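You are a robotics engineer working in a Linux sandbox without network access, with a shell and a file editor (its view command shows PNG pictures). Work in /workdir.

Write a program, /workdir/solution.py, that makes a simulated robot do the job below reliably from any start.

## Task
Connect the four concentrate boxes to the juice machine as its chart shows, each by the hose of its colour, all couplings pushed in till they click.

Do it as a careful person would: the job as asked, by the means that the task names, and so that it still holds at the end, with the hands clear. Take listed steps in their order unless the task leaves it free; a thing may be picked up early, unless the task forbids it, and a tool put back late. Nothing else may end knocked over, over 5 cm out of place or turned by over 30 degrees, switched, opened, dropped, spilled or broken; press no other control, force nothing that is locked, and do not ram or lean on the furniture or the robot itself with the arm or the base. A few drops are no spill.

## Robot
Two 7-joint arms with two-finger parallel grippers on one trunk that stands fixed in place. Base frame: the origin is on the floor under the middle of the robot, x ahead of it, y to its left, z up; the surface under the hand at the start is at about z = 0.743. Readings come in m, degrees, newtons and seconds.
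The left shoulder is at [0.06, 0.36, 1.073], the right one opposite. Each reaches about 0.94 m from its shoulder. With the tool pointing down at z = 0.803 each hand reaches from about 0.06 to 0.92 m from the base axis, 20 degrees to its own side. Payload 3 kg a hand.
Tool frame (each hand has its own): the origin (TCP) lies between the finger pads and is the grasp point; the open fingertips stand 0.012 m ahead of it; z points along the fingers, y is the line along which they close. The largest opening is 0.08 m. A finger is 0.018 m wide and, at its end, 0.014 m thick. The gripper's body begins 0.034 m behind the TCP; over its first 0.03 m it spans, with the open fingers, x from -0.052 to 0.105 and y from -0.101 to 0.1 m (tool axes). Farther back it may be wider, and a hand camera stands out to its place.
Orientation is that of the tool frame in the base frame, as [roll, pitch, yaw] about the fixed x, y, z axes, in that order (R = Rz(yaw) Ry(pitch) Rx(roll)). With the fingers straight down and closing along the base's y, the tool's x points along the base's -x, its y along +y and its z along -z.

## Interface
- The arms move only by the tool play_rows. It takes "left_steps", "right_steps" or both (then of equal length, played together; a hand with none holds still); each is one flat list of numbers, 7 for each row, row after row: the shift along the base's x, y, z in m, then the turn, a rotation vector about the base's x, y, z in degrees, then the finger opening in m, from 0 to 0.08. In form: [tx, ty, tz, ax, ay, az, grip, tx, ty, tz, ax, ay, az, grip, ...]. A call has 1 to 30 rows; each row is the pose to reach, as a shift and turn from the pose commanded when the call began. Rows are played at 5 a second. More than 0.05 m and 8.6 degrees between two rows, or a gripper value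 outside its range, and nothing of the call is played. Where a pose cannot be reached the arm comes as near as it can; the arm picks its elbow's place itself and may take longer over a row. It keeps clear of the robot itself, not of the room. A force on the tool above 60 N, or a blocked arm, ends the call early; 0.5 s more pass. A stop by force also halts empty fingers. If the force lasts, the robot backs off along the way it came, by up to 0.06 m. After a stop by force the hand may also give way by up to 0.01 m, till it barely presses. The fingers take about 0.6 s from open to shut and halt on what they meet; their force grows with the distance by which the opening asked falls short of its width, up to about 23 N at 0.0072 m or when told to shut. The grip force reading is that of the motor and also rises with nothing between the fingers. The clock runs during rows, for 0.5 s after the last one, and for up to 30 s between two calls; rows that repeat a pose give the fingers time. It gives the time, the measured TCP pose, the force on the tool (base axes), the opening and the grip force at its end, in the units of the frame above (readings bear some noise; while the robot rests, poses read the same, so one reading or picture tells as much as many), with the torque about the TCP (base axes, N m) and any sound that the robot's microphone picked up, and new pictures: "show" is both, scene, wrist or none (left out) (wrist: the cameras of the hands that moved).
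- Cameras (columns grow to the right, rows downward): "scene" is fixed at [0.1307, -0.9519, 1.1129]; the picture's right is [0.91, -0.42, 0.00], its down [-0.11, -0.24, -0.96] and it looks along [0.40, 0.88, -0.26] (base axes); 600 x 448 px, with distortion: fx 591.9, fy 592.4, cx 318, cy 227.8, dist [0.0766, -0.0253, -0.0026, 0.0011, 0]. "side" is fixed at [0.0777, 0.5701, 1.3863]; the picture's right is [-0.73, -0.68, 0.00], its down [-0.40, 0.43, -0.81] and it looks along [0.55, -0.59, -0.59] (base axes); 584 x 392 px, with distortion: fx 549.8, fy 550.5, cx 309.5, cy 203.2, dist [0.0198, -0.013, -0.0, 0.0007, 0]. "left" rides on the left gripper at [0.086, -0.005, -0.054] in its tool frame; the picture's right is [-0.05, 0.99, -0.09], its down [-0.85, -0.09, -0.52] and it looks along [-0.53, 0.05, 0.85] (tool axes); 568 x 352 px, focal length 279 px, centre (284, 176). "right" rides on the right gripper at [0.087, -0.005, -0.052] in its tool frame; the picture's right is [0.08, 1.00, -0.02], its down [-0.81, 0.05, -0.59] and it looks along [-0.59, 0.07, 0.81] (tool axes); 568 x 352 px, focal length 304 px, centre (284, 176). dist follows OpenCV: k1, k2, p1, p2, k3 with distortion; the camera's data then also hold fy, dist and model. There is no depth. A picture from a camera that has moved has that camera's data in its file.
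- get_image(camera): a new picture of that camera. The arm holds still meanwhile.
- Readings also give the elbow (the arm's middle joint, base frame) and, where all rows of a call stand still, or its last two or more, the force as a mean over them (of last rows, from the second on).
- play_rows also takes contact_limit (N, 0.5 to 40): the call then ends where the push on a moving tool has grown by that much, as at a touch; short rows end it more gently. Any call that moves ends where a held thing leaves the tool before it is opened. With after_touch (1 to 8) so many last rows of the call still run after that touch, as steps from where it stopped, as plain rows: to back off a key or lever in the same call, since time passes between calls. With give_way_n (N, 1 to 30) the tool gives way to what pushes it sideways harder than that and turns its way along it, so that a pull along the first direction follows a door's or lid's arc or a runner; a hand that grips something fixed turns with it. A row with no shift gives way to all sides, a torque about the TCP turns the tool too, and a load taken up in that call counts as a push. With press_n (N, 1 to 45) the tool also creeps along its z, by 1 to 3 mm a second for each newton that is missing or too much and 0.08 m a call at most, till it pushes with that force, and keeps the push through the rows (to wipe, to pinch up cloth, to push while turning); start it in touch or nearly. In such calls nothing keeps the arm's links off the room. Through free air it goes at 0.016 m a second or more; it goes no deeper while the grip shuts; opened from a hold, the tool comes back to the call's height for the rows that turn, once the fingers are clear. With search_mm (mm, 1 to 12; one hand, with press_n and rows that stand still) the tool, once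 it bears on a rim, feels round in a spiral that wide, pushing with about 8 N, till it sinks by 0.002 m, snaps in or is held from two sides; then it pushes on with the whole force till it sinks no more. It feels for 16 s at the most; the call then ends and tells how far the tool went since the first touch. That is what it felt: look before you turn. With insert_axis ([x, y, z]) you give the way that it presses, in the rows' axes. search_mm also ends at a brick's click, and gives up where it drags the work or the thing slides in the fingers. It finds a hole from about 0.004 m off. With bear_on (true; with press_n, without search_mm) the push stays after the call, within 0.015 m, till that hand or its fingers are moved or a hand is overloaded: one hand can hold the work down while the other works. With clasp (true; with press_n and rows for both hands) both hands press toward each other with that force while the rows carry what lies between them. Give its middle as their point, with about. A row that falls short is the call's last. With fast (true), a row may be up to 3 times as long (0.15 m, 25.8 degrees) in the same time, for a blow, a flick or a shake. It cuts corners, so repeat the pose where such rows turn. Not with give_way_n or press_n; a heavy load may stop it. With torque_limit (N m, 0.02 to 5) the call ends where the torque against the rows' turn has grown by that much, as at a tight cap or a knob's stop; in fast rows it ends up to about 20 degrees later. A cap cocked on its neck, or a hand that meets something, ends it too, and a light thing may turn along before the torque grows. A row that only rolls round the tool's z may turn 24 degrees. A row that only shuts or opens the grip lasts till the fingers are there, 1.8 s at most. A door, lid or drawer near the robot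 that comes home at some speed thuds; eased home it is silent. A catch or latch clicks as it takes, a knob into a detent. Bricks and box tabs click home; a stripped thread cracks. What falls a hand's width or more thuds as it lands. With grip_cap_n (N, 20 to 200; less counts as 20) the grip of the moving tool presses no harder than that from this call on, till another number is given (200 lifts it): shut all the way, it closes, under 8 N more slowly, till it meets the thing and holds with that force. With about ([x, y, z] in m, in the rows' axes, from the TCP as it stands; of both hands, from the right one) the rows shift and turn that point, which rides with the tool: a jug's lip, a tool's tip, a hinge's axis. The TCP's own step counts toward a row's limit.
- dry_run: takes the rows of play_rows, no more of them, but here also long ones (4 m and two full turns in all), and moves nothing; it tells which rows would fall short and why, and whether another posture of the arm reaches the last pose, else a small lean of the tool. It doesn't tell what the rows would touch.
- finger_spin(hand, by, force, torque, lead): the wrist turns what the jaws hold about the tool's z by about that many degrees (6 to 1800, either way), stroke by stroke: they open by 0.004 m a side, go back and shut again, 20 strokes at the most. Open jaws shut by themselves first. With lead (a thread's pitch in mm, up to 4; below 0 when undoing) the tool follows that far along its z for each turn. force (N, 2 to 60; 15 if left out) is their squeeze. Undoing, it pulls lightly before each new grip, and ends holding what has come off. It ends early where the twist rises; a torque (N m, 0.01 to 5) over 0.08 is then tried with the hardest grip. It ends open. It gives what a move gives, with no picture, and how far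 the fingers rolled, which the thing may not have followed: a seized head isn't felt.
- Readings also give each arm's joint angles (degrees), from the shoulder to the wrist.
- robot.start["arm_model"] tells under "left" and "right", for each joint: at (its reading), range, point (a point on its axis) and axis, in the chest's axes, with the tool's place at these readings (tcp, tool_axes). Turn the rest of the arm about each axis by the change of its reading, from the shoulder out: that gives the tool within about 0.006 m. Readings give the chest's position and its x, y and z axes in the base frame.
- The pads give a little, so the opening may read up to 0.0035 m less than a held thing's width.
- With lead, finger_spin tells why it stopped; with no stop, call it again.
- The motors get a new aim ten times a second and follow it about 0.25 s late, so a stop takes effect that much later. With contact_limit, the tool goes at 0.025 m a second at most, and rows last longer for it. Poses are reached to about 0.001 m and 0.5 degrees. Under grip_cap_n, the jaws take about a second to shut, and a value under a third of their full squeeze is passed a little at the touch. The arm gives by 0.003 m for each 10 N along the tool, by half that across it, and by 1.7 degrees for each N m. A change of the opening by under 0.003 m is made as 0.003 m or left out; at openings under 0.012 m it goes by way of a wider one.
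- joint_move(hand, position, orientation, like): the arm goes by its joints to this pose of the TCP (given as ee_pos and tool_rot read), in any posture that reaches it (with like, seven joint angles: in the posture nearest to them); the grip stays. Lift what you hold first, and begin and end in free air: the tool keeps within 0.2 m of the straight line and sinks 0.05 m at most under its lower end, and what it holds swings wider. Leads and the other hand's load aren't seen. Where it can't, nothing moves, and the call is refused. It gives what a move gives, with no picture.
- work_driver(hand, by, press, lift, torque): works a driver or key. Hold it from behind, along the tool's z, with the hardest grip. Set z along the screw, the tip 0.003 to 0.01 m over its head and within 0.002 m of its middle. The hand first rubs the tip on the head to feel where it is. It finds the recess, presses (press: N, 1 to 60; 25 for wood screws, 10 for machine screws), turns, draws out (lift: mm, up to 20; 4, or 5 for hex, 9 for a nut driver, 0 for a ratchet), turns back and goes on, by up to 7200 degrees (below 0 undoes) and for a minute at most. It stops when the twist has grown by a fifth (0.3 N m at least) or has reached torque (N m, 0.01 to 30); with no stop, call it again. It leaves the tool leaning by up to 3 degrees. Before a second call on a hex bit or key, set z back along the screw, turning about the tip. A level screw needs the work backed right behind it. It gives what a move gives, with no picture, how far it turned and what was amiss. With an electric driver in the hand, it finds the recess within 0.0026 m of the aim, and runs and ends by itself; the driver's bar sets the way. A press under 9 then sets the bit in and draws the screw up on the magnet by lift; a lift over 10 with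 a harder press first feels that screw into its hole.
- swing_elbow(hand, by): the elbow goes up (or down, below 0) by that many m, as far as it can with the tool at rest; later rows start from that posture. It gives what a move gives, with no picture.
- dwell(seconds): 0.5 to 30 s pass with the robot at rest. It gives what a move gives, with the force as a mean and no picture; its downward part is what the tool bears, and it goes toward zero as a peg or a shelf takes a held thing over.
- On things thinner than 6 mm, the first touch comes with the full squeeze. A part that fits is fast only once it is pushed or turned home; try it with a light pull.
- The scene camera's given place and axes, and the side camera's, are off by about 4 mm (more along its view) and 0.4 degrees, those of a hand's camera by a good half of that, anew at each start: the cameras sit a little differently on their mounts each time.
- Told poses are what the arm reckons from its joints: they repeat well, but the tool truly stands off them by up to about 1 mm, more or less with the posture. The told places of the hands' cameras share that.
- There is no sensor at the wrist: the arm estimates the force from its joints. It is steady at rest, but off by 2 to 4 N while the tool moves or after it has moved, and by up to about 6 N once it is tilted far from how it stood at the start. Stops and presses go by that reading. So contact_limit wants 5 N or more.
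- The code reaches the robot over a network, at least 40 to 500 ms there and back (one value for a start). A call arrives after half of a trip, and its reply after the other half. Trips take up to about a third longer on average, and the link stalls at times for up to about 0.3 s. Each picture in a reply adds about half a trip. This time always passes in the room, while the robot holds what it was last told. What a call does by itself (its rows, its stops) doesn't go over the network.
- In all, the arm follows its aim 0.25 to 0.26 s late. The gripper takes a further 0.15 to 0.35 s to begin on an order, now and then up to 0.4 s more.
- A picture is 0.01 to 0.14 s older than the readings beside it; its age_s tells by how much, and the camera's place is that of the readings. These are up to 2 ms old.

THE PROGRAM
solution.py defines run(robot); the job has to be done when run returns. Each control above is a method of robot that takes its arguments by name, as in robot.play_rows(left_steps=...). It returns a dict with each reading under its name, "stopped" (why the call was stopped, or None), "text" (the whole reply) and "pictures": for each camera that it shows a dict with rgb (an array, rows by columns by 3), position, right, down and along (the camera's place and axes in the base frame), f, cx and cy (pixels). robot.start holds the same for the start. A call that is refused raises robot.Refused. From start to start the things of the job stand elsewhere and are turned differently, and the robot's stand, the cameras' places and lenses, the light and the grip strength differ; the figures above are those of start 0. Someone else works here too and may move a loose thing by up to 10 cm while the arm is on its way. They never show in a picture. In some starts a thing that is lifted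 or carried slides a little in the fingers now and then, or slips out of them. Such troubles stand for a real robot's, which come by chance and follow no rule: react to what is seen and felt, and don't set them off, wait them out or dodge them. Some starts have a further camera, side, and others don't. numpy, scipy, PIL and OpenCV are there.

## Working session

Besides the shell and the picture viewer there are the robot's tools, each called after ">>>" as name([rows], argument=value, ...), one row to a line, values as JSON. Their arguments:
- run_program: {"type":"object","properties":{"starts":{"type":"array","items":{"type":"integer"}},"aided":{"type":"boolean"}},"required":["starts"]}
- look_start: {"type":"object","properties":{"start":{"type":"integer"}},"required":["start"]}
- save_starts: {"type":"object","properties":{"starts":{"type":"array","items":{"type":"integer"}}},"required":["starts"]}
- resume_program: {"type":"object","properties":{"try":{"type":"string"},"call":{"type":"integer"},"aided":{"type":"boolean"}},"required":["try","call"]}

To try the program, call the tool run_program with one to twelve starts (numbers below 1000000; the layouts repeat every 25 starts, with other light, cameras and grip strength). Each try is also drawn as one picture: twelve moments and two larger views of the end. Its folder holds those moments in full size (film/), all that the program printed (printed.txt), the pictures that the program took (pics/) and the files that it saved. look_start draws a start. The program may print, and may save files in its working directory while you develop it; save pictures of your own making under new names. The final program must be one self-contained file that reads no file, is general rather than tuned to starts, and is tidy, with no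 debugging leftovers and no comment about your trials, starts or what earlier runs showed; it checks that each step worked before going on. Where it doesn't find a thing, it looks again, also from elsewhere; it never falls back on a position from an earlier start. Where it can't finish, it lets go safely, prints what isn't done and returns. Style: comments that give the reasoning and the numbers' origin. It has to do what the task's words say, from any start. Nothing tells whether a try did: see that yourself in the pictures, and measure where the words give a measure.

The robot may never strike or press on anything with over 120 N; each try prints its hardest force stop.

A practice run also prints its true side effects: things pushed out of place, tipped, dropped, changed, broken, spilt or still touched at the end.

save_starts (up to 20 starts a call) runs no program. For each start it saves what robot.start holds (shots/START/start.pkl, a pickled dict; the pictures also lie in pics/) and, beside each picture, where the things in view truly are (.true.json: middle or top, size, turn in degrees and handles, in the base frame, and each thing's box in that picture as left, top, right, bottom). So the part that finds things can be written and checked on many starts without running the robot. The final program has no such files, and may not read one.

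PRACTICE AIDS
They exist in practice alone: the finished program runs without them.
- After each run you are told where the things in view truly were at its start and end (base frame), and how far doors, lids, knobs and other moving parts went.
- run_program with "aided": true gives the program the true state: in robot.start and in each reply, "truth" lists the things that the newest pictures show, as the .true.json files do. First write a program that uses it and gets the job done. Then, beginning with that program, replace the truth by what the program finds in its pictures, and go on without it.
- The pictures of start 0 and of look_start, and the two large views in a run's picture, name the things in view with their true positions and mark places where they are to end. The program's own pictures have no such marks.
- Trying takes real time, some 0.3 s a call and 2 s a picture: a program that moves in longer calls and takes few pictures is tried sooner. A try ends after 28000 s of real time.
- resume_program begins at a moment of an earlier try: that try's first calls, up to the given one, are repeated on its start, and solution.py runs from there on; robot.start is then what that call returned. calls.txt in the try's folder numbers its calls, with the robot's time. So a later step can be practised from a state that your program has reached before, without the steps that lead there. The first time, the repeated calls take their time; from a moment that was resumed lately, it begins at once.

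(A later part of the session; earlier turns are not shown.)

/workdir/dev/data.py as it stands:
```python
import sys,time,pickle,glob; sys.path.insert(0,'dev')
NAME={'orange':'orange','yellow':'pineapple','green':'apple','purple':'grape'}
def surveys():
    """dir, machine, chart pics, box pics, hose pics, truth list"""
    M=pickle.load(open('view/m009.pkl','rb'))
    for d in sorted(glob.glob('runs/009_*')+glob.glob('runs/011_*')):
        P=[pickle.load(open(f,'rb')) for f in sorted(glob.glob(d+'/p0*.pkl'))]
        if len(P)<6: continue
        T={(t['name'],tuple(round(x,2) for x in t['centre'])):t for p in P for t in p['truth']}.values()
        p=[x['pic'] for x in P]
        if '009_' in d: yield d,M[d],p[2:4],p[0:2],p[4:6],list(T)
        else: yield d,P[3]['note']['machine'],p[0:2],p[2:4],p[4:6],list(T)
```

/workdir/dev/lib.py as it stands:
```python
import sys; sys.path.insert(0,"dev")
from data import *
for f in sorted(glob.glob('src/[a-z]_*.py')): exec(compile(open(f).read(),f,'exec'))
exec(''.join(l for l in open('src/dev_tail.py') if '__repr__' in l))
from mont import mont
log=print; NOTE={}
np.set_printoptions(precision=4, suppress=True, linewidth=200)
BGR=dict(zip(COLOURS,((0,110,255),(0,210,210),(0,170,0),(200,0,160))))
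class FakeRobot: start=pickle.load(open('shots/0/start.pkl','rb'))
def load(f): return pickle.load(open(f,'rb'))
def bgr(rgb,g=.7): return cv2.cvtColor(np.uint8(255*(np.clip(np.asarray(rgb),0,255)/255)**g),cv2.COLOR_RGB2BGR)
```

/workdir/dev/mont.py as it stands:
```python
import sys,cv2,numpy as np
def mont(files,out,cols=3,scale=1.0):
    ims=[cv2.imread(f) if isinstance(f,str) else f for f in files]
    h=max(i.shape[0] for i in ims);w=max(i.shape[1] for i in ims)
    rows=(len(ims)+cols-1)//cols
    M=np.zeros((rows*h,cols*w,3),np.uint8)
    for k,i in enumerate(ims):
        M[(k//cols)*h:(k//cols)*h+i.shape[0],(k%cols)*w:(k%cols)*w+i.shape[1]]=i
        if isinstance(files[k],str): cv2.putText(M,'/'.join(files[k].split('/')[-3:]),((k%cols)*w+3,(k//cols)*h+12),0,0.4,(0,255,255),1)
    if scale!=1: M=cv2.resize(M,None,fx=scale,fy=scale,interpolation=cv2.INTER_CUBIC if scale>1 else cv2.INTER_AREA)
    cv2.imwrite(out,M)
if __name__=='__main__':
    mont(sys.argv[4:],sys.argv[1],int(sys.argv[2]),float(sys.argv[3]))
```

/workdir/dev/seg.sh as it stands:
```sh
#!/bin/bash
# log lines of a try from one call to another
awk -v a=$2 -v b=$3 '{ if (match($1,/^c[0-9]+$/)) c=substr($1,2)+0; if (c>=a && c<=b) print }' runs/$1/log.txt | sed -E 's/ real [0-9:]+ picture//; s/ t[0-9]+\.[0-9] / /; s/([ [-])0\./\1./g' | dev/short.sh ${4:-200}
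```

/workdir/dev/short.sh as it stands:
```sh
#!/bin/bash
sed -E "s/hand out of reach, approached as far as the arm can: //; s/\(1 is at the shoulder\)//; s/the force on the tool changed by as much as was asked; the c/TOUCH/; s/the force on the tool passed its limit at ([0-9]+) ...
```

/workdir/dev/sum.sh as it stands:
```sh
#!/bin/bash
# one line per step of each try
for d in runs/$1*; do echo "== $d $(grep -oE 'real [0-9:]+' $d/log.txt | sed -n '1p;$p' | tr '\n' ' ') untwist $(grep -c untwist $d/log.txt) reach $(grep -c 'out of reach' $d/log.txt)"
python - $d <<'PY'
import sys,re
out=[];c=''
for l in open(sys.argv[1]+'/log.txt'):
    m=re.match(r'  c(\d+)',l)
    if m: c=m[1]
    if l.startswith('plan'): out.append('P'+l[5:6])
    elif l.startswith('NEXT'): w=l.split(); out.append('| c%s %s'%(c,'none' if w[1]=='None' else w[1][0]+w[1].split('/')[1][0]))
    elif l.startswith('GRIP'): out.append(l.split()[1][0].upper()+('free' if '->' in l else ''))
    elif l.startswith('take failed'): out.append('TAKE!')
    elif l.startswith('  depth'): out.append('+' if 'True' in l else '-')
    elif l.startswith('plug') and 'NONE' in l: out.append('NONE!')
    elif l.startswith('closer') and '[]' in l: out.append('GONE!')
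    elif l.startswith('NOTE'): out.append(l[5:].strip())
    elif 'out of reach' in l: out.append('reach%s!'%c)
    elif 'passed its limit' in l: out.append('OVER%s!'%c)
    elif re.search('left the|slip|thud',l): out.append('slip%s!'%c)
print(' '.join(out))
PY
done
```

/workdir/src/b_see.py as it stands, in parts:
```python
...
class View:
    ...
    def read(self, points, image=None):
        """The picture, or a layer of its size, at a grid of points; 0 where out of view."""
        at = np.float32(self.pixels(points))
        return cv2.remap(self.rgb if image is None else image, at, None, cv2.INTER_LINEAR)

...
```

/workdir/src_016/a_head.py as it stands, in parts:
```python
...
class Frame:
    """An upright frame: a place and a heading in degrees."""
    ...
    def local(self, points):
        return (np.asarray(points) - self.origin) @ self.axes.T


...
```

>>> run_program(starts=[200,301,204,305,206,208,310,213,315,216,219,224], aided=true)

```text
start 200: the program ran to its end; ended at 1145 s after 363 calls; force stops 1, the hardest at 60 N; side effects: none; picture: runs/019_start200/film.png
truly, at the start (base frame, m): orange hose middle [0.599, -0.037, 0.75]; orange coupling middle [0.561, 0.245, 0.752], turned -8.0 degrees; orange coupling middle [0.662, -0.317, 0.752], turned 170.0 degrees; green hose middle [0.582, -0.024, 0.75]; green coupling middle [0.525, 0.256, 0.752], turned 172.0 degrees; green coupling middle [0.678, -0.291, 0.753], turned -65.0 degrees; purple hose middle [0.573, -0.128, 0.747]; purple coupling middle [0.568, 0.156, 0.752], turned 161.0 degrees; purple coupling middle [0.596, -0.409, 0.752], turned -170.0 degrees; yellow hose middle [0.495, -0.229, 0.747]; yellow coupling middle [0.527, 0.049, 0.752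], turned -176.0 degrees; yellow coupling middle [0.539, -0.489, 0.752], turned -143.0 degrees; apple concentrate box middle [0.732, 0.131, 0.838], turned -83.0 degrees; grape concentrate box middle [0.778, -0.325, 0.838], turned -93.0 degrees; orange concentrate box middle [0.746, 0.329, 0.838], turned -46.0 degrees; pineapple concentrate box middle [0.806, -0.492, 0.838], turned -111.0 degrees
truly, at the end (base frame, m): orange hose middle [0.572, 0.083, 0.767]; orange coupling middle [0.684, 0.266, 0.793], turned 175.0 degrees; orange coupling middle [0.711, -0.056, 0.793], turned -120.0 degrees; green hose middle [0.57, -0.043, 0.764]; green coupling middle [0.674, 0.13, 0.793], turned -68.0 degrees; green coupling middle [0.72, -0.172, 0.793], turned -100.0 degrees; purple hose middle [0.6, -0.184, 0.764]; purple coupling middle [0.706, 0.001, 0.793], turned 95.0 degrees; purple coupling middle [0.736, -0.342, 0.793], turned 136.0 degrees; yellow hose middle [0.617, -0.316, 0.771]; yellow coupling middle [0.715, -0.114, 0.793], turned -131.0 degrees; yellow coupling middle [0.748, -0.494, 0.793], turned 131.0 degrees

start 301: the program ran to its end; ended at 1174 s after 346 calls; force stops 0; side effects: ju grape a on the floor; ju grape b on the floor; picture: runs/019_start301/film.png
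truly, at the start (base frame, m): orange hose middle [0.639, -0.13, 0.739]; orange coupling middle [0.623, 0.156, 0.744], turned 148.0 degrees; orange coupling middle [0.625, -0.416, 0.744], turned 100.0 degrees; green hose middle [0.493, -0.18, 0.742]; green coupling middle [0.45, 0.099, 0.744], turned 179.0 degrees; green coupling middle [0.441, -0.453, 0.744], turned -31.0 degrees; purple hose middle [0.648, -0.131, 0.742]; purple coupling middle [0.553, 0.125, 0.744], turned 7.0 degrees; purple coupling middle [0.578, -0.371, 0.744], turned -144.0 degrees; yellow hose middle [0.531, -0.068, 0.739]; yellow coupling middle [0.521, 0.213, 0.744], turned -21.0 degrees; yellow coupling middle [0.456, -0.337, 0.744], turned 129.0 degrees; grape concentrate box middle [0.751, -0.346, 0.83], turned -96.0 degrees; apple concentrate box middle [0.773, 0.094, 0.83], turned -80.0 degrees; pineapple concentrate box middle [0.72, -0.512, 0.83], turned -57.0 degrees; orange concentrate box middle [0.785, 0.311, 0.83], turned -55.0 degrees
truly, at the end (base frame, m): orange hose middle [0.595, 0.07, 0.756]; orange coupling middle [0.737, 0.232, 0.784], turned 79.0 degrees; orange coupling middle [0.713, -0.085, 0.785], turned 91.0 degrees; green hose middle [0.584, -0.034, 0.767]; green coupling middle [0.73, 0.108, 0.785], turned 87.0 degrees; green coupling middle [0.702, -0.2, 0.784], turned 84.0 degrees; purple hose middle [0.395, -0.241, 0.003]; purple coupling middle [0.323, -0.415, 0.004], turned -63.0 degrees; purple coupling middle [0.203, -0.161, 0.004], turned -83.0 degrees; yellow hose middle [0.562, -0.291, 0.759]; yellow coupling middle [0.707, -0.142, 0.784], turned -89.0 degrees; yellow coupling middle [0.68, -0.445, 0.784], turned 100.0 degrees
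Not done: the purple hose isn't connected to the machine.
Not done: the purple hose isn't connected to the box.

start 204: the program ran to its end; ended at 1330 s after 433 calls; force stops 1, the hardest at 60 N; side effects: none; picture: runs/019_start204/film.png
truly, at the start (base frame, m): orange hose middle [0.544, 0.113, 0.746]; orange coupling middle [0.493, 0.394, 0.75], turned -175.0 degrees; orange coupling middle [0.558, -0.173, 0.75], turned 109.0 degrees; green hose middle [0.384, 0.028, 0.746]; green coupling middle [0.403, 0.309, 0.75], turned 139.0 degrees; green coupling middle [0.449, -0.237, 0.75], turned -155.0 degrees; purple hose middle [0.505, 0.016, 0.746]; purple coupling middle [0.481, 0.298, 0.75], turned 164.0 degrees; purple coupling middle [0.561, -0.258, 0.75], turned -157.0 degrees; yellow hose middle [0.587, 0.056, 0.746]; yellow coupling middle [0.549, 0.338, 0.75], turned -171.0 degrees; yellow coupling middle [0.668, -0.212, 0.75], turned -143.0 degrees; grape concentrate box middle [0.727, -0.109, 0.836], turned -104.0 degrees; orange concentrate box middle [0.641, 0.521, 0.836], turned -71.0 degrees; apple concentrate box middle [0.705, 0.347, 0.836], turned -72.0 degrees; pineapple concentrate box middle [0.749, -0.283, 0.836], turned -118.0 degrees
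truly, at the end (base frame, m): orange hose middle [0.515, 0.31, 0.769]; orange coupling middle [0.612, 0.51, 0.791], turned -56.0 degrees; orange coupling middle [0.652, 0.14, 0.791], turned -62.0 degrees; green hose middle [0.516, 0.172, 0.766]; green coupling middle [0.621, 0.355, 0.791], turned -67.0 degrees; green coupling middle [0.664, 0.025, 0.791], turned 137.0 degrees; purple hose middle [0.538, 0.021, 0.766]; purple coupling middle [0.645, 0.197, 0.791], turned -139.0 degrees; purple coupling middle [0.683, -0.133, 0.791], turned -76.0 degrees; yellow hose middle [0.556, -0.107, 0.765]; yellow coupling middle [0.658, 0.082, 0.791], turned 96.0 degrees; yellow coupling middle [0.697, -0.261, 0.791], turned 96.0 degrees

start 305: the program ran to its end; ended at 850 s after 278 calls; force stops 0; side effects: none; picture: runs/019_start305/film.png
truly, at the start (base frame, m): orange hose middle [0.643, -0.003, 0.75]; orange coupling middle [0.644, 0.283, 0.755], turned 27.0 degrees; orange coupling middle [0.683, -0.283, 0.755], turned 172.0 degrees; green hose middle [0.457, -0.087, 0.75]; green coupling middle [0.506, 0.193, 0.755], turned 84.0 degrees; green coupling middle [0.471, -0.366, 0.755], turned -180.0 degrees; purple hose middle [0.557, -0.215, 0.75]; purple coupling middle [0.549, 0.071, 0.755], turned 63.0 degrees; purple coupling middle [0.57, -0.501, 0.755], turned 157.0 degrees; yellow hose middle [0.596, -0.113, 0.75]; yellow coupling middle [0.569, 0.172, 0.755], turned 8.0 degrees; yellow coupling middle [0.628, -0.397, 0.755], turned -179.0 degrees; apple concentrate box middle [0.752, 0.106, 0.841], turned -97.0 degrees; orange concentrate box middle [0.791, 0.267, 0.841], turned -66.0 degrees; grape concentrate box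 middle [0.78, -0.358, 0.841], turned -90.0 degrees; pineapple concentrate box middle [0.741, -0.54, 0.841], turned -41.0 degrees
truly, at the end (base frame, m): orange hose middle [0.626, 0.103, 0.768]; orange coupling middle [0.745, 0.288, 0.795], turned -47.0 degrees; orange coupling middle [0.733, -0.087, 0.796], turned 81.0 degrees; green hose middle [0.591, -0.062, 0.769]; green coupling middle [0.715, 0.098, 0.796], turned -82.0 degrees; green coupling middle [0.73, -0.204, 0.796], turned 21.0 degrees; purple hose middle [0.604, -0.197, 0.77]; purple coupling middle [0.735, -0.03, 0.795], turned -89.0 degrees; purple coupling middle [0.727, -0.357, 0.796], turned -71.0 degrees; yellow hose middle [0.603, -0.32, 0.768]; yellow coupling middle [0.732, -0.146, 0.796], turned -87.0 degrees; yellow coupling middle [0.72, -0.486, 0.795], turned 112.0 degrees

start 206: the program ran to its end; ended at 97 s after 38 calls; force stops 0; side effects: none; picture: runs/019_start206/film.png
truly, at the start (base frame, m): orange hose middle [0.613, -0.057, 0.749]; orange coupling middle [0.613, 0.229, 0.753], turned 172.0 degrees; orange coupling middle [0.613, -0.343, 0.753], turned 140.0 degrees; green hose middle [0.483, -0.097, 0.751]; green coupling middle [0.421, 0.173, 0.753], turned -12.0 degrees; green coupling middle [0.481, -0.381, 0.753], turned 155.0 degrees; purple hose middle [0.625, -0.135, 0.751]; purple coupling middle [0.69, 0.143, 0.753], turned 160.0 degrees; purple coupling middle [0.578, -0.417, 0.753], turned 5.0 degrees; yellow hose middle [0.495, 0.003, 0.75]; yellow coupling middle [0.511, 0.285, 0.753], turned -5.0 degrees; yellow coupling middle [0.527, -0.269, 0.754], turned -68.0 degrees; apple concentrate box middle [0.746,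 0.27, 0.839], turned -64.0 degrees; orange concentrate box middle [0.753, 0.471, 0.839], turned -29.0 degrees; grape concentrate box middle [0.746, -0.248, 0.839], turned -99.0 degrees; pineapple concentrate box middle [0.783, -0.461, 0.839], turned -122.0 degrees
truly, at the end (base frame, m): orange hose middle [0.613, -0.057, 0.749]; orange coupling middle [0.613, 0.229, 0.753], turned 172.0 degrees; orange coupling middle [0.613, -0.343, 0.753], turned 140.0 degrees; green hose middle [0.483, -0.097, 0.751]; green coupling middle [0.421, 0.173, 0.753], turned -12.0 degrees; green coupling middle [0.481, -0.381, 0.753], turned 155.0 degrees; purple hose middle [0.625, -0.135, 0.751]; purple coupling middle [0.69, 0.143, 0.753], turned 160.0 degrees; purple coupling middle [0.578, -0.417, 0.753], turned 5.0 degrees; yellow hose middle [0.495, 0.003, 0.75]; yellow coupling middle [0.511, 0.285, 0.753], turned -5.0 degrees; yellow coupling middle [0.527, -0.269, 0.754], turned -68.0 degrees; orange concentrate box middle [0.778, 0.522, 0.839], turned -52.0 degrees; apple concentrate box middle [0.802, 0.307, 0.839], turned -87.0 degrees; grape concentrate box middle [0.746, -0.248, 0.839], turned -99.0 degrees; pineapple concentrate box middle [0.796, -0.403, 0.839], turned -100.0 degrees
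Stopped: the four boxes can't be made out.
Not done: the orange hose isn't connected to the machine.
Not done: the orange hose isn't connected to the box.
Not done: the yellow hose isn't connected to the machine.
Not done: the yellow hose isn't connected to the box.
Not done: the green hose isn't connected to the machine.
Not done: the green hose isn't connected to the box.
Not done: the purple hose isn't connected to the machine.
Not done: the purple hose isn't connected to the box.

start 208: the program ran to its end; ended at 1482 s after 517 calls; force stops 2, the hardest at 60 N; side effects: none; picture: runs/019_start208/film.png
truly, at the start (base frame, m): orange hose middle [0.583, 0.082, 0.746]; orange coupling middle [0.547, 0.365, 0.749], turned 10.0 degrees; orange coupling middle [0.664, -0.191, 0.749], turned -170.0 degrees; green hose middle [0.417, -0.08, 0.745]; green coupling middle [0.493, 0.183, 0.749], turned -129.0 degrees; green coupling middle [0.469, -0.349, 0.749], turned -160.0 degrees; purple hose middle [0.58, -0.038, 0.746]; purple coupling middle [0.519, 0.231, 0.749], turned 59.0 degrees; purple coupling middle [0.675, -0.288, 0.749], turned -139.0 degrees; yellow hose middle [0.452, -0.015, 0.744]; yellow coupling middle [0.44, 0.268, 0.749], turned 170.0 degrees; yellow coupling middle [0.525, -0.281, 0.749], turned -159.0 degrees; grape concentrate box middle [0.76, -0.205, 0.835], turned -81.0 degrees; orange concentrate box middle [0.726, 0.445, 0.835], turned -144.0 degrees; apple concentrate box middle [0.767, 0.237, 0.835], turned -85.0 degrees; pineapple concentrate box middle [0.737, -0.433, 0.835], turned -165.0 degrees
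truly, at the end (base frame, m): orange hose middle [0.576, 0.18, 0.762]; orange coupling middle [0.7, 0.347, 0.79], turned 23.0 degrees; orange coupling middle [0.713, 0.051, 0.79], turned -171.0 degrees; green hose middle [0.569, 0.057, 0.764]; green coupling middle [0.678, 0.23, 0.79], turned -77.0 degrees; green coupling middle [0.718, -0.065, 0.79], turned 160.0 degrees; purple hose middle [0.589, -0.065, 0.764]; purple coupling middle [0.71, 0.109, 0.79], turned -86.0 degrees; purple coupling middle [0.725, -0.212, 0.789], turned 150.0 degrees; yellow hose middle [0.507, -0.117, 0.755]; yellow coupling middle [0.715, -0.007, 0.79], turned 18.0 degrees; yellow coupling middle [0.527, -0.326, 0.749], turned -135.0 degrees; grape concentrate box middle [0.817, -0.208, 0.835], turned -88.0 degrees; apple concentrate box middle [0.77, 0.238, 0.835], turned -85.0 degrees; pineapple concentrate box middle [0.816, -0.391, 0.835], turned -142.0 degrees
Not done: the yellow hose isn't connected to the box.
Not done: the green hose isn't connected to the machine.

start 310: the program ran to its end; ended at 1742 s after 573 calls; force stops 1, the hardest at 60 N; side effects: none; picture: runs/019_start310/film.png
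truly, at the start (base frame, m): orange hose middle [0.609, 0.102, 0.74]; orange coupling middle [0.633, 0.384, 0.744], turned -18.0 degrees; orange coupling middle [0.619, -0.185, 0.744], turned -8.0 degrees; green hose middle [0.459, -0.04, 0.741]; green coupling middle [0.423, 0.242, 0.744], turned 168.0 degrees; green coupling middle [0.512, -0.318, 0.744], turned -170.0 degrees; purple hose middle [0.558, 0.09, 0.74]; purple coupling middle [0.526, 0.363, 0.744], turned -171.0 degrees; purple coupling middle [0.534, -0.193, 0.744], turned 179.0 degrees; yellow hose middle [0.454, 0.053, 0.742]; yellow coupling middle [0.467, 0.337, 0.744], turned 148.0 degrees; yellow coupling middle [0.453, -0.229, 0.745], turned -61.0 degrees; apple concentrate box middle [0.724, 0.262, 0.83], turned -88.0 degrees; pineapple concentrate box middle [0.705, -0.342, 0.83], turned -72.0 degrees; grape concentrate box middle [0.765, -0.178, 0.83], turned -71.0 degrees; orange concentrate box middle [0.738, 0.445, 0.83], turned -98.0 degrees
truly, at the end (base frame, m): orange hose middle [0.55, 0.257, 0.759]; orange coupling middle [0.65, 0.444, 0.785], turned -135.0 degrees; orange coupling middle [0.678, 0.077, 0.785], turned -91.0 degrees; green hose middle [0.534, 0.106, 0.761]; green coupling middle [0.646, 0.268, 0.785], turned -89.0 degrees; green coupling middle [0.686, -0.039, 0.785], turned -87.0 degrees; purple hose middle [0.563, -0.055, 0.756]; purple coupling middle [0.674, 0.135, 0.785], turned -83.0 degrees; purple coupling middle [0.688, -0.205, 0.785], turned 141.0 degrees; yellow hose middle [0.567, -0.159, 0.76]; yellow coupling middle [0.682, 0.019, 0.785], turned -87.0 degrees; yellow coupling middle [0.704, -0.316, 0.785], turned -98.0 degrees

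start 213: the program ran to its end; ended at 1565 s after 556 calls; force stops 1, the hardest at 60 N; side effects: none; picture: runs/019_start213/film.png
truly, at the start (base frame, m): orange hose middle [0.712, -0.038, 0.753]; orange coupling middle [0.637, 0.231, 0.757], turned -166.0 degrees; orange coupling middle [0.697, -0.318, 0.757], turned 5.0 degrees; green hose middle [0.542, -0.249, 0.754]; green coupling middle [0.508, 0.034, 0.757], turned -161.0 degrees; green coupling middle [0.577, -0.532, 0.757], turned 8.0 degrees; purple hose middle [0.645, -0.157, 0.753]; purple coupling middle [0.643, 0.123, 0.757], turned -180.0 degrees; purple coupling middle [0.599, -0.437, 0.757], turned 155.0 degrees; yellow hose middle [0.553, -0.113, 0.754]; yellow coupling middle [0.533, 0.171, 0.757], turned 4.0 degrees; yellow coupling middle [0.581, -0.397, 0.757], turned -150.0 degrees; apple concentrate box middle [0.811, 0.106, 0.843], turned -89.0 degrees; grape concentrate box middle [0.829, -0.35, 0.843], turned -120.0 degrees
truly, at the end (base frame, m): orange hose middle [0.639, 0.037, 0.761]; orange coupling middle [0.698, 0.277, 0.757], turned 141.0 degrees; orange coupling middle [0.792, -0.099, 0.798], turned -115.0 degrees; green hose middle [0.662, -0.062, 0.774]; green coupling middle [0.792, 0.102, 0.798], turned 55.0 degrees; green coupling middle [0.793, -0.215, 0.798], turned -91.0 degrees; purple hose middle [0.675, -0.226, 0.769]; purple coupling middle [0.791, -0.041, 0.798], turned -86.0 degrees; purple coupling middle [0.795, -0.399, 0.798], turned 114.0 degrees; yellow hose middle [0.676, -0.342, 0.771]; yellow coupling middle [0.792, -0.157, 0.798], turned 84.0 degrees; yellow coupling middle [0.795, -0.521, 0.798], turned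 -93.0 degrees; orange concentrate box middle [0.875, 0.316, 0.843], turned -43.0 degrees; apple concentrate box middle [0.884, 0.102, 0.843], turned -90.0 degrees
Not done: the orange hose isn't connected to the box.

start 315: the program ran to its end; ended at 778 s after 283 calls; force stops 0; side effects: ju pineapple box tipped; ju pineapple box was pushed out of place; picture: runs/019_start315/film.png
truly, at the start (base frame, m): orange hose middle [0.683, -0.029, 0.756]; orange coupling middle [0.663, 0.257, 0.759], turned 171.0 degrees; orange coupling middle [0.734, -0.31, 0.759], turned 21.0 degrees; green hose middle [0.493, 0.025, 0.754]; green coupling middle [0.462, 0.308, 0.759], turned 32.0 degrees; green coupling middle [0.589, -0.237, 0.759], turned -156.0 degrees; purple hose middle [0.619, -0.122, 0.754]; purple coupling middle [0.573, 0.159, 0.759], turned 13.0 degrees; purple coupling middle [0.723, -0.387, 0.759], turned 74.0 degrees; yellow hose middle [0.676, -0.095, 0.756]; yellow coupling middle [0.755, 0.173, 0.759], turned 172.0 degrees; yellow coupling middle [0.604, -0.363, 0.759], turned -13.0 degrees; grape concentrate box middle [0.853, -0.245, 0.845], turned -77.0 degrees; apple concentrate box middle [0.842, 0.225, 0.845], turned -69.0 degrees; orange concentrate box middle [0.832, 0.367, 0.845], turned -76.0 degrees; pineapple concentrate box middle [0.876, -0.472, 0.845], turned -112.0 degrees
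truly, at the end (base frame, m): orange hose middle [0.699, -0.062, 0.781]; orange coupling middle [0.647, 0.199, 0.759], turned -146.0 degrees; orange coupling middle [0.617, -0.316, 0.759], turned -36.0 degrees; green hose middle [0.493, 0.025, 0.754]; green coupling middle [0.462, 0.307, 0.759], turned -179.0 degrees; green coupling middle [0.588, -0.238, 0.759], turned 30.0 degrees; purple hose middle [0.631, -0.14, 0.763]; purple coupling middle [0.773, 0.059, 0.799], turned 25.0 degrees; purple coupling middle [0.568, -0.414, 0.759], turned 162.0 degrees; yellow hose middle [0.646, -0.209, 0.897]; yellow coupling middle [0.779, -0.057, 0.799], turned -71.0 degrees; yellow coupling middle [0.679, -0.363, 0.924], turned -22.0 degrees
Stopped: the four boxes can't be made out.
Not done: the orange hose isn't connected to the machine.
Not done: the orange hose isn't connected to the box.
Not done: the yellow hose isn't connected to the box.
Not done: the green hose isn't connected to the machine.
Not done: the green hose isn't connected to the box.
Not done: the purple hose isn't connected to the box.

start 216: the program ran to its end; ended at 1386 s after 429 calls; force stops 0; side effects: none; picture: runs/019_start216/film.png
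truly, at the start (base frame, m): orange hose middle [0.674, -0.074, 0.753]; orange coupling middle [0.688, 0.212, 0.756], turned 169.0 degrees; orange coupling middle [0.682, -0.357, 0.756], turned -7.0 degrees; green hose middle [0.602, -0.255, 0.752]; green coupling middle [0.549, 0.026, 0.756], turned -79.0 degrees; green coupling middle [0.648, -0.538, 0.756], turned 162.0 degrees; purple hose middle [0.683, -0.179, 0.752]; purple coupling middle [0.781, 0.085, 0.756], turned 80.0 degrees; purple coupling middle [0.685, -0.449, 0.756], turned -164.0 degrees; yellow hose middle [0.564, -0.01, 0.752]; yellow coupling middle [0.673, 0.253, 0.756], turned 102.0 degrees; yellow coupling middle [0.484, -0.28, 0.756], turned 161.0 degrees; grape concentrate box middle [0.8, -0.354, 0.842], turned -117.0 degrees; apple concentrate box middle [0.875, 0.127, 0.842], turned -146.0 degrees; pineapple concentrate box middle [0.783, -0.525, 0.842], turned -139.0 degrees; orange concentrate box middle [0.808, 0.321, 0.842], turned -55.0 degrees
truly, at the end (base frame, m): orange hose middle [0.687, 0.1, 0.771]; orange coupling middle [0.817, 0.283, 0.797], turned -50.0 degrees; orange coupling middle [0.786, -0.095, 0.797], turned -95.0 degrees; green hose middle [0.664, -0.03, 0.772]; green coupling middle [0.795, 0.127, 0.797], turned -108.0 degrees; green coupling middle [0.776, -0.21, 0.797], turned -147.0 degrees; purple hose middle [0.653, -0.2, 0.769]; purple coupling middle [0.789, -0.037, 0.797], turned -94.0 degrees; purple coupling middle [0.764, -0.38, 0.797], turned -95.0 degrees; yellow hose middle [0.645, -0.324, 0.775]; yellow coupling middle [0.781, -0.153, 0.797], turned -94.0 degrees; yellow coupling middle [0.753, -0.511, 0.797], turned -95.0 degrees

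start 219: the program ran to its end; ended at 1034 s after 433 calls; force stops 3, the hardest at 66 N; side effects: ju apple a on the floor; ju apple b on the floor; picture: runs/019_start219/film.png
truly, at the start (base frame, m): orange hose middle [0.678, 0.077, 0.752]; orange coupling middle [0.605, 0.348, 0.756], turned -167.0 degrees; orange coupling middle [0.668, -0.203, 0.756], turned 13.0 degrees; green hose middle [0.466, -0.014, 0.752]; green coupling middle [0.452, 0.271, 0.756], turned 106.0 degrees; green coupling middle [0.469, -0.301, 0.756], turned 137.0 degrees; purple hose middle [0.604, -0.09, 0.752]; purple coupling middle [0.641, 0.193, 0.756], turned 119.0 degrees; purple coupling middle [0.575, -0.374, 0.756], turned 157.0 degrees; yellow hose middle [0.577, -0.032, 0.752]; yellow coupling middle [0.591, 0.244, 0.756], turned 170.0 degrees; yellow coupling middle [0.499, -0.305, 0.756], turned 153.0 degrees; apple concentrate box middle [0.789, 0.185, 0.842], turned -111.0 degrees; grape concentrate box middle [0.793, -0.34, 0.842], turned -94.0 degrees; orange concentrate box middle [0.824, 0.376, 0.842], turned -48.0 degrees; pineapple concentrate box middle [0.745, -0.507, 0.842], turned -124.0 degrees
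truly, at the end (base frame, m): orange hose middle [0.486, -0.068, 0.73]; orange coupling middle [0.732, -0.028, 0.797], turned -114.0 degrees; green hose middle [0.385, 0.216, 0.013]; green coupling middle [0.278, -0.047, 0.017], turned 61.0 degrees; green coupling middle [0.437, 0.496, 0.016], turned 88.0 degrees; purple hose middle [0.606, -0.159, 0.784]; purple coupling middle [0.736, 0.03, 0.797], turned -88.0 degrees; purple coupling middle [0.706, -0.353, 0.797], turned 177.0 degrees; yellow hose middle [0.475, -0.082, 0.724]; yellow coupling middle [0.728, -0.086, 0.797], turned 58.0 degrees; yellow coupling middle [0.353, -0.088, 0.516], turned -142.0 degrees; grape concentrate box middle [0.798, -0.35, 0.842], turned -88.0 degrees; apple concentrate box middle [0.836, 0.172, 0.842], turned -92.0 degrees
Not done: the orange hose isn't connected to the box.
Not done: the yellow hose isn't connected to the box.
Not done: the green hose isn't connected to the machine.
Not done: the green hose isn't connected to the box.

start 224: the program ran to its end; ended at 1235 s after 428 calls; force stops 0; side effects: none; picture: runs/019_start224/film.png
truly, at the start (base frame, m): orange hose middle [0.601, -0.027, 0.738]; orange coupling middle [0.601, 0.259, 0.741], turned 170.0 degrees; orange coupling middle [0.581, -0.313, 0.742], turned -97.0 degrees; green hose middle [0.431, -0.19, 0.737]; green coupling middle [0.376, 0.091, 0.741], turned 87.0 degrees; green coupling middle [0.463, -0.475, 0.741], turned 116.0 degrees; purple hose middle [0.554, -0.107, 0.737]; purple coupling middle [0.553, 0.173, 0.741], turned -16.0 degrees; purple coupling middle [0.64, -0.375, 0.741], turned 158.0 degrees; yellow hose middle [0.501, 0.033, 0.737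]; yellow coupling middle [0.511, 0.319, 0.741], turned -14.0 degrees; yellow coupling middle [0.513, -0.253, 0.741], turned 175.0 degrees; grape concentrate box middle [0.749, -0.337, 0.827], turned -98.0 degrees; apple concentrate box middle [0.727, 0.14, 0.827], turned -61.0 degrees; orange concentrate box middle [0.733, 0.342, 0.827], turned -133.0 degrees; pineapple concentrate box middle [0.761, -0.516, 0.827], turned -130.0 degrees
truly, at the end (base frame, m): orange hose middle [0.561, 0.102, 0.755]; orange coupling middle [0.68, 0.279, 0.782], turned -87.0 degrees; orange coupling middle [0.693, -0.037, 0.782], turned -159.0 degrees; green hose middle [0.562, -0.004, 0.758]; green coupling middle [0.685, 0.163, 0.782], turned -70.0 degrees; green coupling middle [0.698, -0.153, 0.782], turned 76.0 degrees; purple hose middle [0.584, -0.159, 0.756]; purple coupling middle [0.69, 0.021, 0.782], turned -64.0 degrees; purple coupling middle [0.708, -0.345, 0.782], turned 120.0 degrees; yellow hose middle [0.594, -0.298, 0.757]; yellow coupling middle [0.696, -0.095, 0.782], turned -56.0 degrees; yellow coupling middle [0.715, -0.485, 0.782], turned 78.0 degrees
```

```bash
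cd /workdir; sed -i "s/out.append('P'+l\[5:6\])/out.append('P'+l[5:6].strip())/" dev/sum.sh; dev/sum.sh 019
```

```text
== runs/019_start200 real 10:34:03 real 10:59:30  untwist 4 reach 1
Po Pp Pg Py Py | c59 gm Lfree | c74 pb R - - - + | c97 pm Rfree | c111 pm R - - - - regrip + unseen {purple/machine} | c138 pm GONE! unseen {purple/machine} | c146 ob Lfree | c162 ob Lfree OVER174! unseen {purple/machine} | c179 ob Lfree unseen {purple/machine} | c196 om Lfree unseen {purple/machine} | c210 om L + unseen {purple/machine, orange/machine} | c228 om GONE! unseen {purple/machine} | c236 gm L - + reach252! unseen {purple/machine} | c255 gb R + unseen {purple/machine} | c275 yb R + unseen {purple/machine} | c294 ym Rfree unseen {purple/machine} | c308 ym R - + unseen {purple/machine} | c327 pm GONE! unseen {purple/machine} | c335 pm GONE! | c343 ob L +
== runs/019_start204 real 10:34:28 real 11:08:20  untwist 9 reach 0
Po Py Py Pp OVER39! | c51 yb Lfree | c67 yb R - - + | c89 ym Rfree | c104 ym R - - - + | c126 ob L - - - - regrip + | c156 om Rfree | c170 om Lfree | c184 om Lfree | c198 pb Rfree | c216 pb R - - + | c238 pm Rfree TAKE! Pg Pg | c274 pm Lfree | c288 pm Lfree | c302 gm R - - + | c322 gb L - - - - regrip + | c351 pm Rfree | c365 pm Rfree | c379 pm Rfree | c393 om L - - + | c413 pm L - - - +
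== runs/019_start206 real 10:33:38 real 10:35:39  untwist 0 reach 9
Pg Py Po Py reach27! reach28! reach28! reach30! reach30! reach33! reach33! reach36! reach36!
== runs/019_start208 real 10:34:04 real 11:06:34  untwist 7 reach 5
Po Py Po Pp P | c45 pb reach48! reach48! Lfree reach50! reach50! TAKE! P | c58 pb Lfree | c74 ob L + | c94 om Lfree | c108 om L + | c126 pb R - + | c146 pm Rfree | c160 pm L - - + unseen {purple/box} | c180 yb R NONE! Pp Pp Pp Pp Pp Pp Pp P | c259 yb R NONE! P | c280 yb R NONE! P | c300 ym R + | c319 gm R + unseen {green/machine} | c338 gb Lfree unseen {green/machine, yellow/machine} | c354 gb R + reach371! unseen {green/machine} | c374 gm GONE! P unseen {green/machine, yellow/machine} | c382 gm GONE! P unseen {green/machine} | c390 gm GONE! P unseen {green/machine, yellow/machine} | c398 ym Lfree TAKE! P unseen {green/machine, yellow/machine} | c413 ym Rfree TAKE! P unseen {green/machine} | c427 gm Rfree TAKE! P unseen {green/machine} | c441 gm Lfree TAKE! P | c455 yb R NONE! P unseen {green/machine, yellow/machine} | c475 yb R OVER484! NONE! P | c495 yb R OVER504! NONE! P unseen {green/machine} | c515 gm GONE!
== runs/019_start213 real 10:34:28 real 11:12:06  untwist 4 reach 1
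Po Pp Pg Py Po Po P | c61 ob Lfree | c77 ob L NONE! P | c98 ob L NONE! P | c119 om Rfree slip126! | c131 om Rfree | c145 om R - - - + | c167 pb Rfree | c183 pb R - - - + | c206 pm Rfree | c220 pm Lfree | c234 pm R - - + | c254 ym R - - - - regrip + | c282 yb Rfree | c298 yb R - - - - regrip + unseen {yellow/box} | c327 gb R - - - + reach347! unseen {yellow/box} | c350 gm Rfree | c364 gm R - - - - regrip + unseen {yellow/box} | c390 ob Lfree TAKE! P | c406 ob Lfree | c422 ob L NONE! P | c442 ob L NONE! P | c462 ob L NONE! P | c482 ob L OVER491! NONE! P | c502 ob L NONE! P | c522 ob L NONE! P | c542 ob L NONE!
== runs/019_start216 real 10:33:41 real 11:09:59  untwist 5 reach 6
Po Py Po Py Pg Pp Pg Pg | c84 pm Rfree | c98 pm R - - + | c118 pb Rfree TAKE! | c134 pb R TAKE! | c149 pb R - - + | c171 ob reach172! reach172! reach174! reach174! Rfree reach176! reach176! TAKE! | c184 ob Lfree | c200 ob L - - + | c222 om Lfree | c236 om R - - - - regrip + | c262 gm R + | c280 gb Lfree | c296 gb L - - - + | c319 yb Rfree | c335 yb R - - - - - - - - - - NONE! | c387 yb R - - + | c409 ym R - - +
== runs/019_start219 real 10:33:40 real 10:57:18  untwist 2 reach 20
Po Py OVER24! Pg Pg OVER43! Po Po | c76 ob Lfree | c93 ob L - - - - regrip OVER115! NONE! Py Pp | c146 ob Lfree | c162 om Lfree | c176 om L + | c194 pb R + | c214 pm Rfree | c228 pm Rfree | c242 pm Rfree | c256 ym L slip264! + | c274 yb GONE! | c284 yb reach285! reach285! GONE! | c294 pm R + | c312 ob GONE! | c322 yb reach323! reach323! GONE! | c332 yb reach333! reach333! GONE! | c343 yb reach344! reach344! GONE! | c353 yb reach354! reach354! GONE! | c363 yb reach364! reach364! GONE! | c373 yb reach374! reach374! GONE! | c383 yb reach384! reach384! GONE! | c393 yb reach394! reach394! GONE! | c403 yb reach404! reach404! GONE!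 | c413 yb GONE! | c423 none | c429 ob GONE!
== runs/019_start224 real 10:33:59 real 11:07:06  untwist 2 reach 0
Po Py Po Pp Pg Py Py | c66 pm R - - + | c86 pb Rfree | c102 pb R - - - + | c125 om Rfree | c139 om L - - - - regrip + | c166 ym L - - - - regrip + | c193 ob Lfree | c209 ob Lfree | c226 ob Rfree | c242 yb R - - - - regrip - - - + | c282 gb R - - - - regrip NONE! | c317 gb Rfree | c333 gb R - - - - regrip + | c362 gm L - - - - regrip + | c389 ob Lfree | c405 ob L - - - +
== runs/019_start301 real 10:34:01 real 11:02:50  untwist 2 reach 7
Po Py Pg | c39 pm Lfree | c53 om Lfree | c67 ob Lfree slip77! slip78! | c83 ob L - - + | c105 om R - - + | c125 ym L - + | c144 yb Rfree TAKE! Pg | c168 yb Rfree | c184 yb Rfree | c200 gb L - - + | c222 gm L - - + reach239! | c242 yb reach243! reach243! Lfree TAKE! | c258 yb reach259! reach259! Lfree TAKE! | c274 yb reach275! reach275! Lfree | c290 yb Lfree | c306 yb R - + | c327 none | c333 none | c340 none | c346 none
== runs/019_start305 real 10:34:24 real 10:55:41  untwist 4 reach 0
Po Pp Pg Py | c51 ob Lfree | c67 ob L - - + | c89 om Lfree | c103 om L - - + | c123 yb R - - + | c145 ym Rfree | c159 ym R - - + | c179 pm R - - + | c199 pb R - - + | c221 gb R - - + | c243 gm Rfree | c257 gm R - - +
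== runs/019_start310 real 10:33:41 real 11:20:58  untwist 5 reach 8
Pg Pp Pp OVER28! Py | c49 ob reach51! reach51! Rfree TAKE! | c66 ob reach67! reach67! Rfree | c82 om Lfree | c98 ob Lfree | c114 om Lfree | c128 om Lfree | c142 pb L - - - - - - - - - - regrip NONE! Pp | c204 pm L - - - - - - - - - - regrip + | c250 pb Lfree | c266 pb R - - - + | c289 yb reach290! reach290! Lfree | c305 yb R - - - - regrip + unseen {yellow/box} | c334 yb reach335! reach335! | c342 ym Rfree TAKE! | c356 ym Rfree | c370 ym Lfree TAKE! | c383 gm R - - - - regrip + | c410 gb Rfree | c428 gb L - - - + | c451 ym Lfree | c465 ym R - - - - regrip + | c492 om Rfree | c507 om L - - - - regrip + | c534 ob Lfree | c550 ob L - - - +
== runs/019_start315 real 10:34:23 real 10:51:49  untwist 5 reach 0
Po Pp Pg Py Py Py Py Py Py Py Py Py | c133 yb R + | c153 ym Rfree | c167 ym Rfree | c181 ym R - - + | c200 pm R + | c219 pb Rfree | c235 pb Rfree unseen {yellow/box} | c252 pb Rfree unseen {yellow/box} | c268 om Rfree TAKE!
```

```bash
cd /workdir && cat dev/t8.py; python - <<'E'
import pickle,glob
for f in sorted(glob.glob('runs/019_start224/p0*.pkl')):
    p=pickle.load(open(f,'rb'))
    if 'near' in p['note']: print(f,[t for t in p['truth'] if 'coupl' in t['name']][:1]); break
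E
dev/seg.sh 019_start224 144 163 175
```

```text
from lib import *
import re
for d in sorted(glob.glob('runs/%s*'%sys.argv[1])):
    L=open(d+'/log.txt').read().split('\n'); last=sorted(glob.glob(d+'/p*.pkl'))[-2:]
    fin=[t for f in last for t in load(f)['truth']]
    for i,l in enumerate(L):
        if l.startswith('NEXT'): end=l.split()[1]
        if 'picture' in l and L[i-1].startswith('  depth'):
            P=load(f'{d}/{l.split()[-1]}.pkl'); m=Frame(*P['note']['machine']); h=l.split('_')[-1]; tcp=m.local(P['state'][h+'_ee_pos'])
            name=end.split('/')[0]+' coupling'
            def near(T): 
                c=[t for t in T if t['name']==name]
                return min(c,key=lambda t:np.linalg.norm(m.local(t['centre'])-tcp)) if c else None
            a,b=near(P['truth']),near(fin)
            print(d[-3:],l.split()[0],end,'tcp',tcp*1000,'cpl-tcp',a and np.round((m.local(a['centre'])-tcp)*1000,1),'cpl-final',a and b and np.round((m.local(a['centre'])-m.local(b['centre']))*1000,1), a and a.get('size'))
runs/019_start224/p018_right.pkl [{'name': 'orange coupling', 'centre': [0.601, 0.259, 0.741], 'size': [0.018, 0.018, 0.056], 'yaw': 178.0, 'tilt': 90, 'foot_top_z': [0.732, 0.75]}]
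 c144 l [-.2026 -.2347 .0153] -99 30 0 F [-1.2,.5,1.1] g .0339 J 30 -9 25 -50 {cl7} 
 c145 l [-.2026 -.2348 .0154] -99 30 0 F [-1.6,.3,1.1] g .0171 J 30 -9 25 -50 
 c146 l [-.1087 .0286 .1001] 0 0 -0 F [-.7,-1.1,-1.1] g .0171 J -3 3 42 36 {cl11} 
 c147 l [-.0692 .0291 .0667] 0 30 -0 F [-1.0,.7,-.1] g .0171 J -27 -12 8 59 {cl11} 
 c148 l [-.0631 .029 .0562] 0 30 -0 F [-1.3,-.3,.1] g .0171 J -26 -12 8 59 {cl11} 
 c149 p034_left
 c150 l [-.0498 .0279 .0556] 0 30 -0 F [-.2,-1.0,-.6] g .0171 J -25 -11 9 58 {cl7} TOUCH 
 c151 l [-.0393 .0311 .0566] 1 29 0 F [-2.0,1.3,-2.4] g .0171 J -24 -11 11 57 {pr18,se6} SANK; the comm ['went: [.0103,.0035,.0005]']
 depth [.0097 .0021 .0001] False
 c152 l [-.0384 .0287 .0575] 2 28 1 F [-1.7,-.7,-1.4] g .0171 J -24 -10 15 57 {pr18,se6} SANK; the comm ['went: [.001,-.0024,.001]']
 depth [ .0106 -.0003 .001 ] False
 c153 l [-.0377 .0289 .0579] 2 27 2 F [-28.9,-.7,-1.2] g .0171 J -22 -10 16 56 {pr30,gw2} 
 depth [ .0113 -.0001 .0014] False
 c154 l [-.0362 .0288 .0583] 2 26 2 F [-42.0,-1.3,-2.7] g .0171 J -22 -9 18 55 {pr42,gw2} 
 depth [ .0128 -.0002 .0018] False
 c155 p035_left
NOTE regrip
 c156 l [-.0362 .029 .0582] 2 26 2 F [-14.2,-7.8,-6.1] g .0171 J -22 -9 18 56 MISS .011 
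 c157 l [-.0362 .0289 .0583] 2 26 2 F [-1.1,-.4,-1.2] g .0261 J -22 -9 18 56 
 c158 l [-.0476 .0343 .0603] 3 29 1 F [.0,.2,-.3] g .0261 J -26 -10 14 59 MISS .009 
 c159 l [-.0491 .0318 .0612] 3 29 1 F [-.7,-4.2,-1.2] g .0084 J -25 -10 13 59 
 c160 l [-.0427 .0298 .0591] 2 27 1 F [-39.3,-1.7,-1.3] g .0081 J -22 -10 15 56 {pr42,gw2} ['heard: snap']
 depth [.0063 .0008 .0026] True
plug orange/machine CLICK
 c161 l [-.0433 .0304 .064 ] 3 28 0 F [-18.3,-2.6,5.1] g .0055 J -23 -10 14 57 MISS .011 
 c162 l [-.0436 .0304 .0645] 3 28 0 F [-.6,.5,-.5] g .0345 J -23 -10 14 57 
 c163 l [-.1131 .0333 .2484] 3 1 0 F [-1.1,-.6,-.4] g .0345 J -4 1 56 41 MISS .008 
```

```bash
cd /workdir && cat > dev/t8.py <<'E'
# true coupling against tool at each 'near' picture and before each regrip
from lib import *
import re
for d in sorted(glob.glob('runs/%s*'%sys.argv[1])):
    L=open(d+'/log.txt').read().split('\n'); last=sorted(glob.glob(d+'/p*.pkl'))[-2:]
    fin=[t for f in last for t in load(f)['truth']]
    for i,l in enumerate(L):
        if l.startswith('NEXT'): end=l.split()[1]
        if 'picture' in l:
            P=load(f'{d}/{l.split()[-1]}.pkl'); rg=L[i+1].startswith('NOTE regrip')
            if not(rg or 'near' in P['note']): continue
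            m=Frame(*P['note']['machine']); h=l.split('_')[-1]; tcp=m.local(P['state'][h+'_ee_pos'])
            name=end.split('/')[0]+' coupling'
            def near(T): 
                c=[t for t in T if t['name']==name and np.linalg.norm(m.local(t['centre'])-tcp)<.08]
                return c[0] if c else None
            a,b=near(P['truth']),near(fin)
            res=''
            for x in L[i+1:]:
                if 'picture' in x: break
                if x.startswith('  depth'): res+=' %.0f%s'%(1000*float(x[9:].split()[0]),'+' if 'True' in x else '')
            print(d[-3:],l.split()[0],end[0]+end.split('/')[1][0],'RG' if rg else '  ','c-tcp',a and np.int32(np.round((m.local(a['centre'])-tcp)*1000)),a and a['tilt'],('short',np.int32(np.round((m.local(a['centre'])-m.local(b['centre']))*1000))) if rg and a and b else '',res)
E
python dev/t8.py 019 | grep -E "^(224|305|200|310)" | head -70
```

```text
200 c86 pb    c-tcp [17 -1 -7] 90   18 19 22 23+
200 c121 pm    c-tcp [16  0 -6] 84   15 19 19 20
200 c127 pm RG c-tcp [16  0 -5] 87 ('short', array([-4,  0,  1], dtype=int32))  12+
200 c220 om    c-tcp [17  0 -6] 90   24+
200 c246 gm    c-tcp [17 -1 -6] 90   19 22+
200 c267 gb    c-tcp [18  0 -7] 90   22+
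200 c286 yb    c-tcp [17 -1 -5] 90   15+
200 c318 ym    c-tcp [16  0 -7] 90   19 23+
200 c355 ob    c-tcp [16  0 -6] 90   20+
224 c75 pm    c-tcp [18  1 -7] 90   13 14 19+
224 c114 pb    c-tcp [19  2 -7] 90   23 23 25 29+
224 c149 om    c-tcp [22  0 -7] 90   10 11 11 13
224 c155 om RG c-tcp [20  2 -8] 88 ('short', array([-4, -1,  1], dtype=int32))  6+
224 c176 ym    c-tcp [24  0 -7] 90   9 10 10 13
224 c182 ym RG c-tcp [20  2 -8] 87 ('short', array([-5, -1,  1], dtype=int32))  7+
224 c254 yb    c-tcp [18  0 -7] 90   14 16 16 17
224 c260 yb RG c-tcp [18  0 -8] 87 ('short', array([-6, -3,  2], dtype=int32)) 
224 c271 yb    c-tcp [ 23   0 -11] 92   13 14 15 24+
224 c294 gb    c-tcp [17  4 -8] 90   13 15 20 21
224 c300 gb RG c-tcp [17  4 -8] 88 ('short', array([-16, -10,  -4], dtype=int32)) 
224 c345 gb    c-tcp [19  1 -7] 90   21 21 22 22
224 c351 gb RG c-tcp [18  0 -8] 88 ('short', array([-4,  0,  1], dtype=int32))  26+
224 c372 gm    c-tcp [21  0 -7] 90   11 12 13 13
224 c378 gm RG c-tcp [21  2 -8] 87 ('short', array([-4, -1,  1], dtype=int32))  8+
224 c417 ob    c-tcp [23  0 -7] 90   15 15 18 24+
305 c79 ob    c-tcp [21  1 -6] 92   11 12 17+
305 c113 om    c-tcp [21  0 -6] 90   14 14 19+
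305 c135 yb    c-tcp [20  3 -7] 90   10 12 19+
305 c168 ym    c-tcp [20 -1 -8] 90   15 15 20+
305 c189 pm    c-tcp [20  0 -6] 90   14 15 20+
305 c211 pb    c-tcp [19  0 -6] 90   15 16 21+
305 c233 gb    c-tcp [20  1 -8] 90   17 16 22+
305 c267 gm    c-tcp [19  0 -7] 90   16 16 21+
310 c154 pb    c-tcp [21  3 -6] 90   3 5
310 c160 pb    c-tcp [ 20   3 -10] 79   -0 -0
310 c166 pb    c-tcp [20  3 -8] 83   -0 -0
310 c172 pb    c-tcp [20  3 -8] 82   6 6 9 10
310 c178 pb RG c-tcp [18  3 -9] 81 ('short', array([-9, -4,  4], dtype=int32)) 
310 c214 pm    c-tcp [20  0 -6] 90   2 2
310 c220 pm    c-tcp [19  0 -8] 85   1 2
310 c226 pm    c-tcp [19  0 -8] 84   3 3
310 c232 pm    c-tcp [20  0 -8] 85   4 7 9 9
310 c238 pm RG c-tcp [19  1 -7] 88 ('short', array([-3, -1,  1], dtype=int32))  3+
310 c278 pb    c-tcp [17  4 -6] 90   11 12 13 19+
310 c317 yb    c-tcp [17  0 -6] 87   12 12 14 17
310 c323 yb RG c-tcp [16  1 -5] 88 ('short', array([-1,  0,  1], dtype=int32))  4+
310 c393 gm    c-tcp [19 -1 -6] 91   10 10 11 11
310 c399 gm RG c-tcp [18  0 -8] 86 ('short', array([-5,  0,  1], dtype=int32))  3+
310 c440 gb    c-tcp [19  1 -6] 87   14 15 18 22+
310 c475 ym    c-tcp [18  0 -5] 90   8 10 11 11
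310 c481 ym RG c-tcp [17 -1 -7] 87 ('short', array([-5,  0,  1], dtype=int32))  5+
310 c517 om    c-tcp [19  1 -8] 89   10 10 10 10
310 c523 om RG c-tcp [18  0 -7] 87 ('short', array([-4,  0,  1], dtype=int32))  7+
310 c562 ob    c-tcp [20 -3 -6] 90   14 14 16 24+
```

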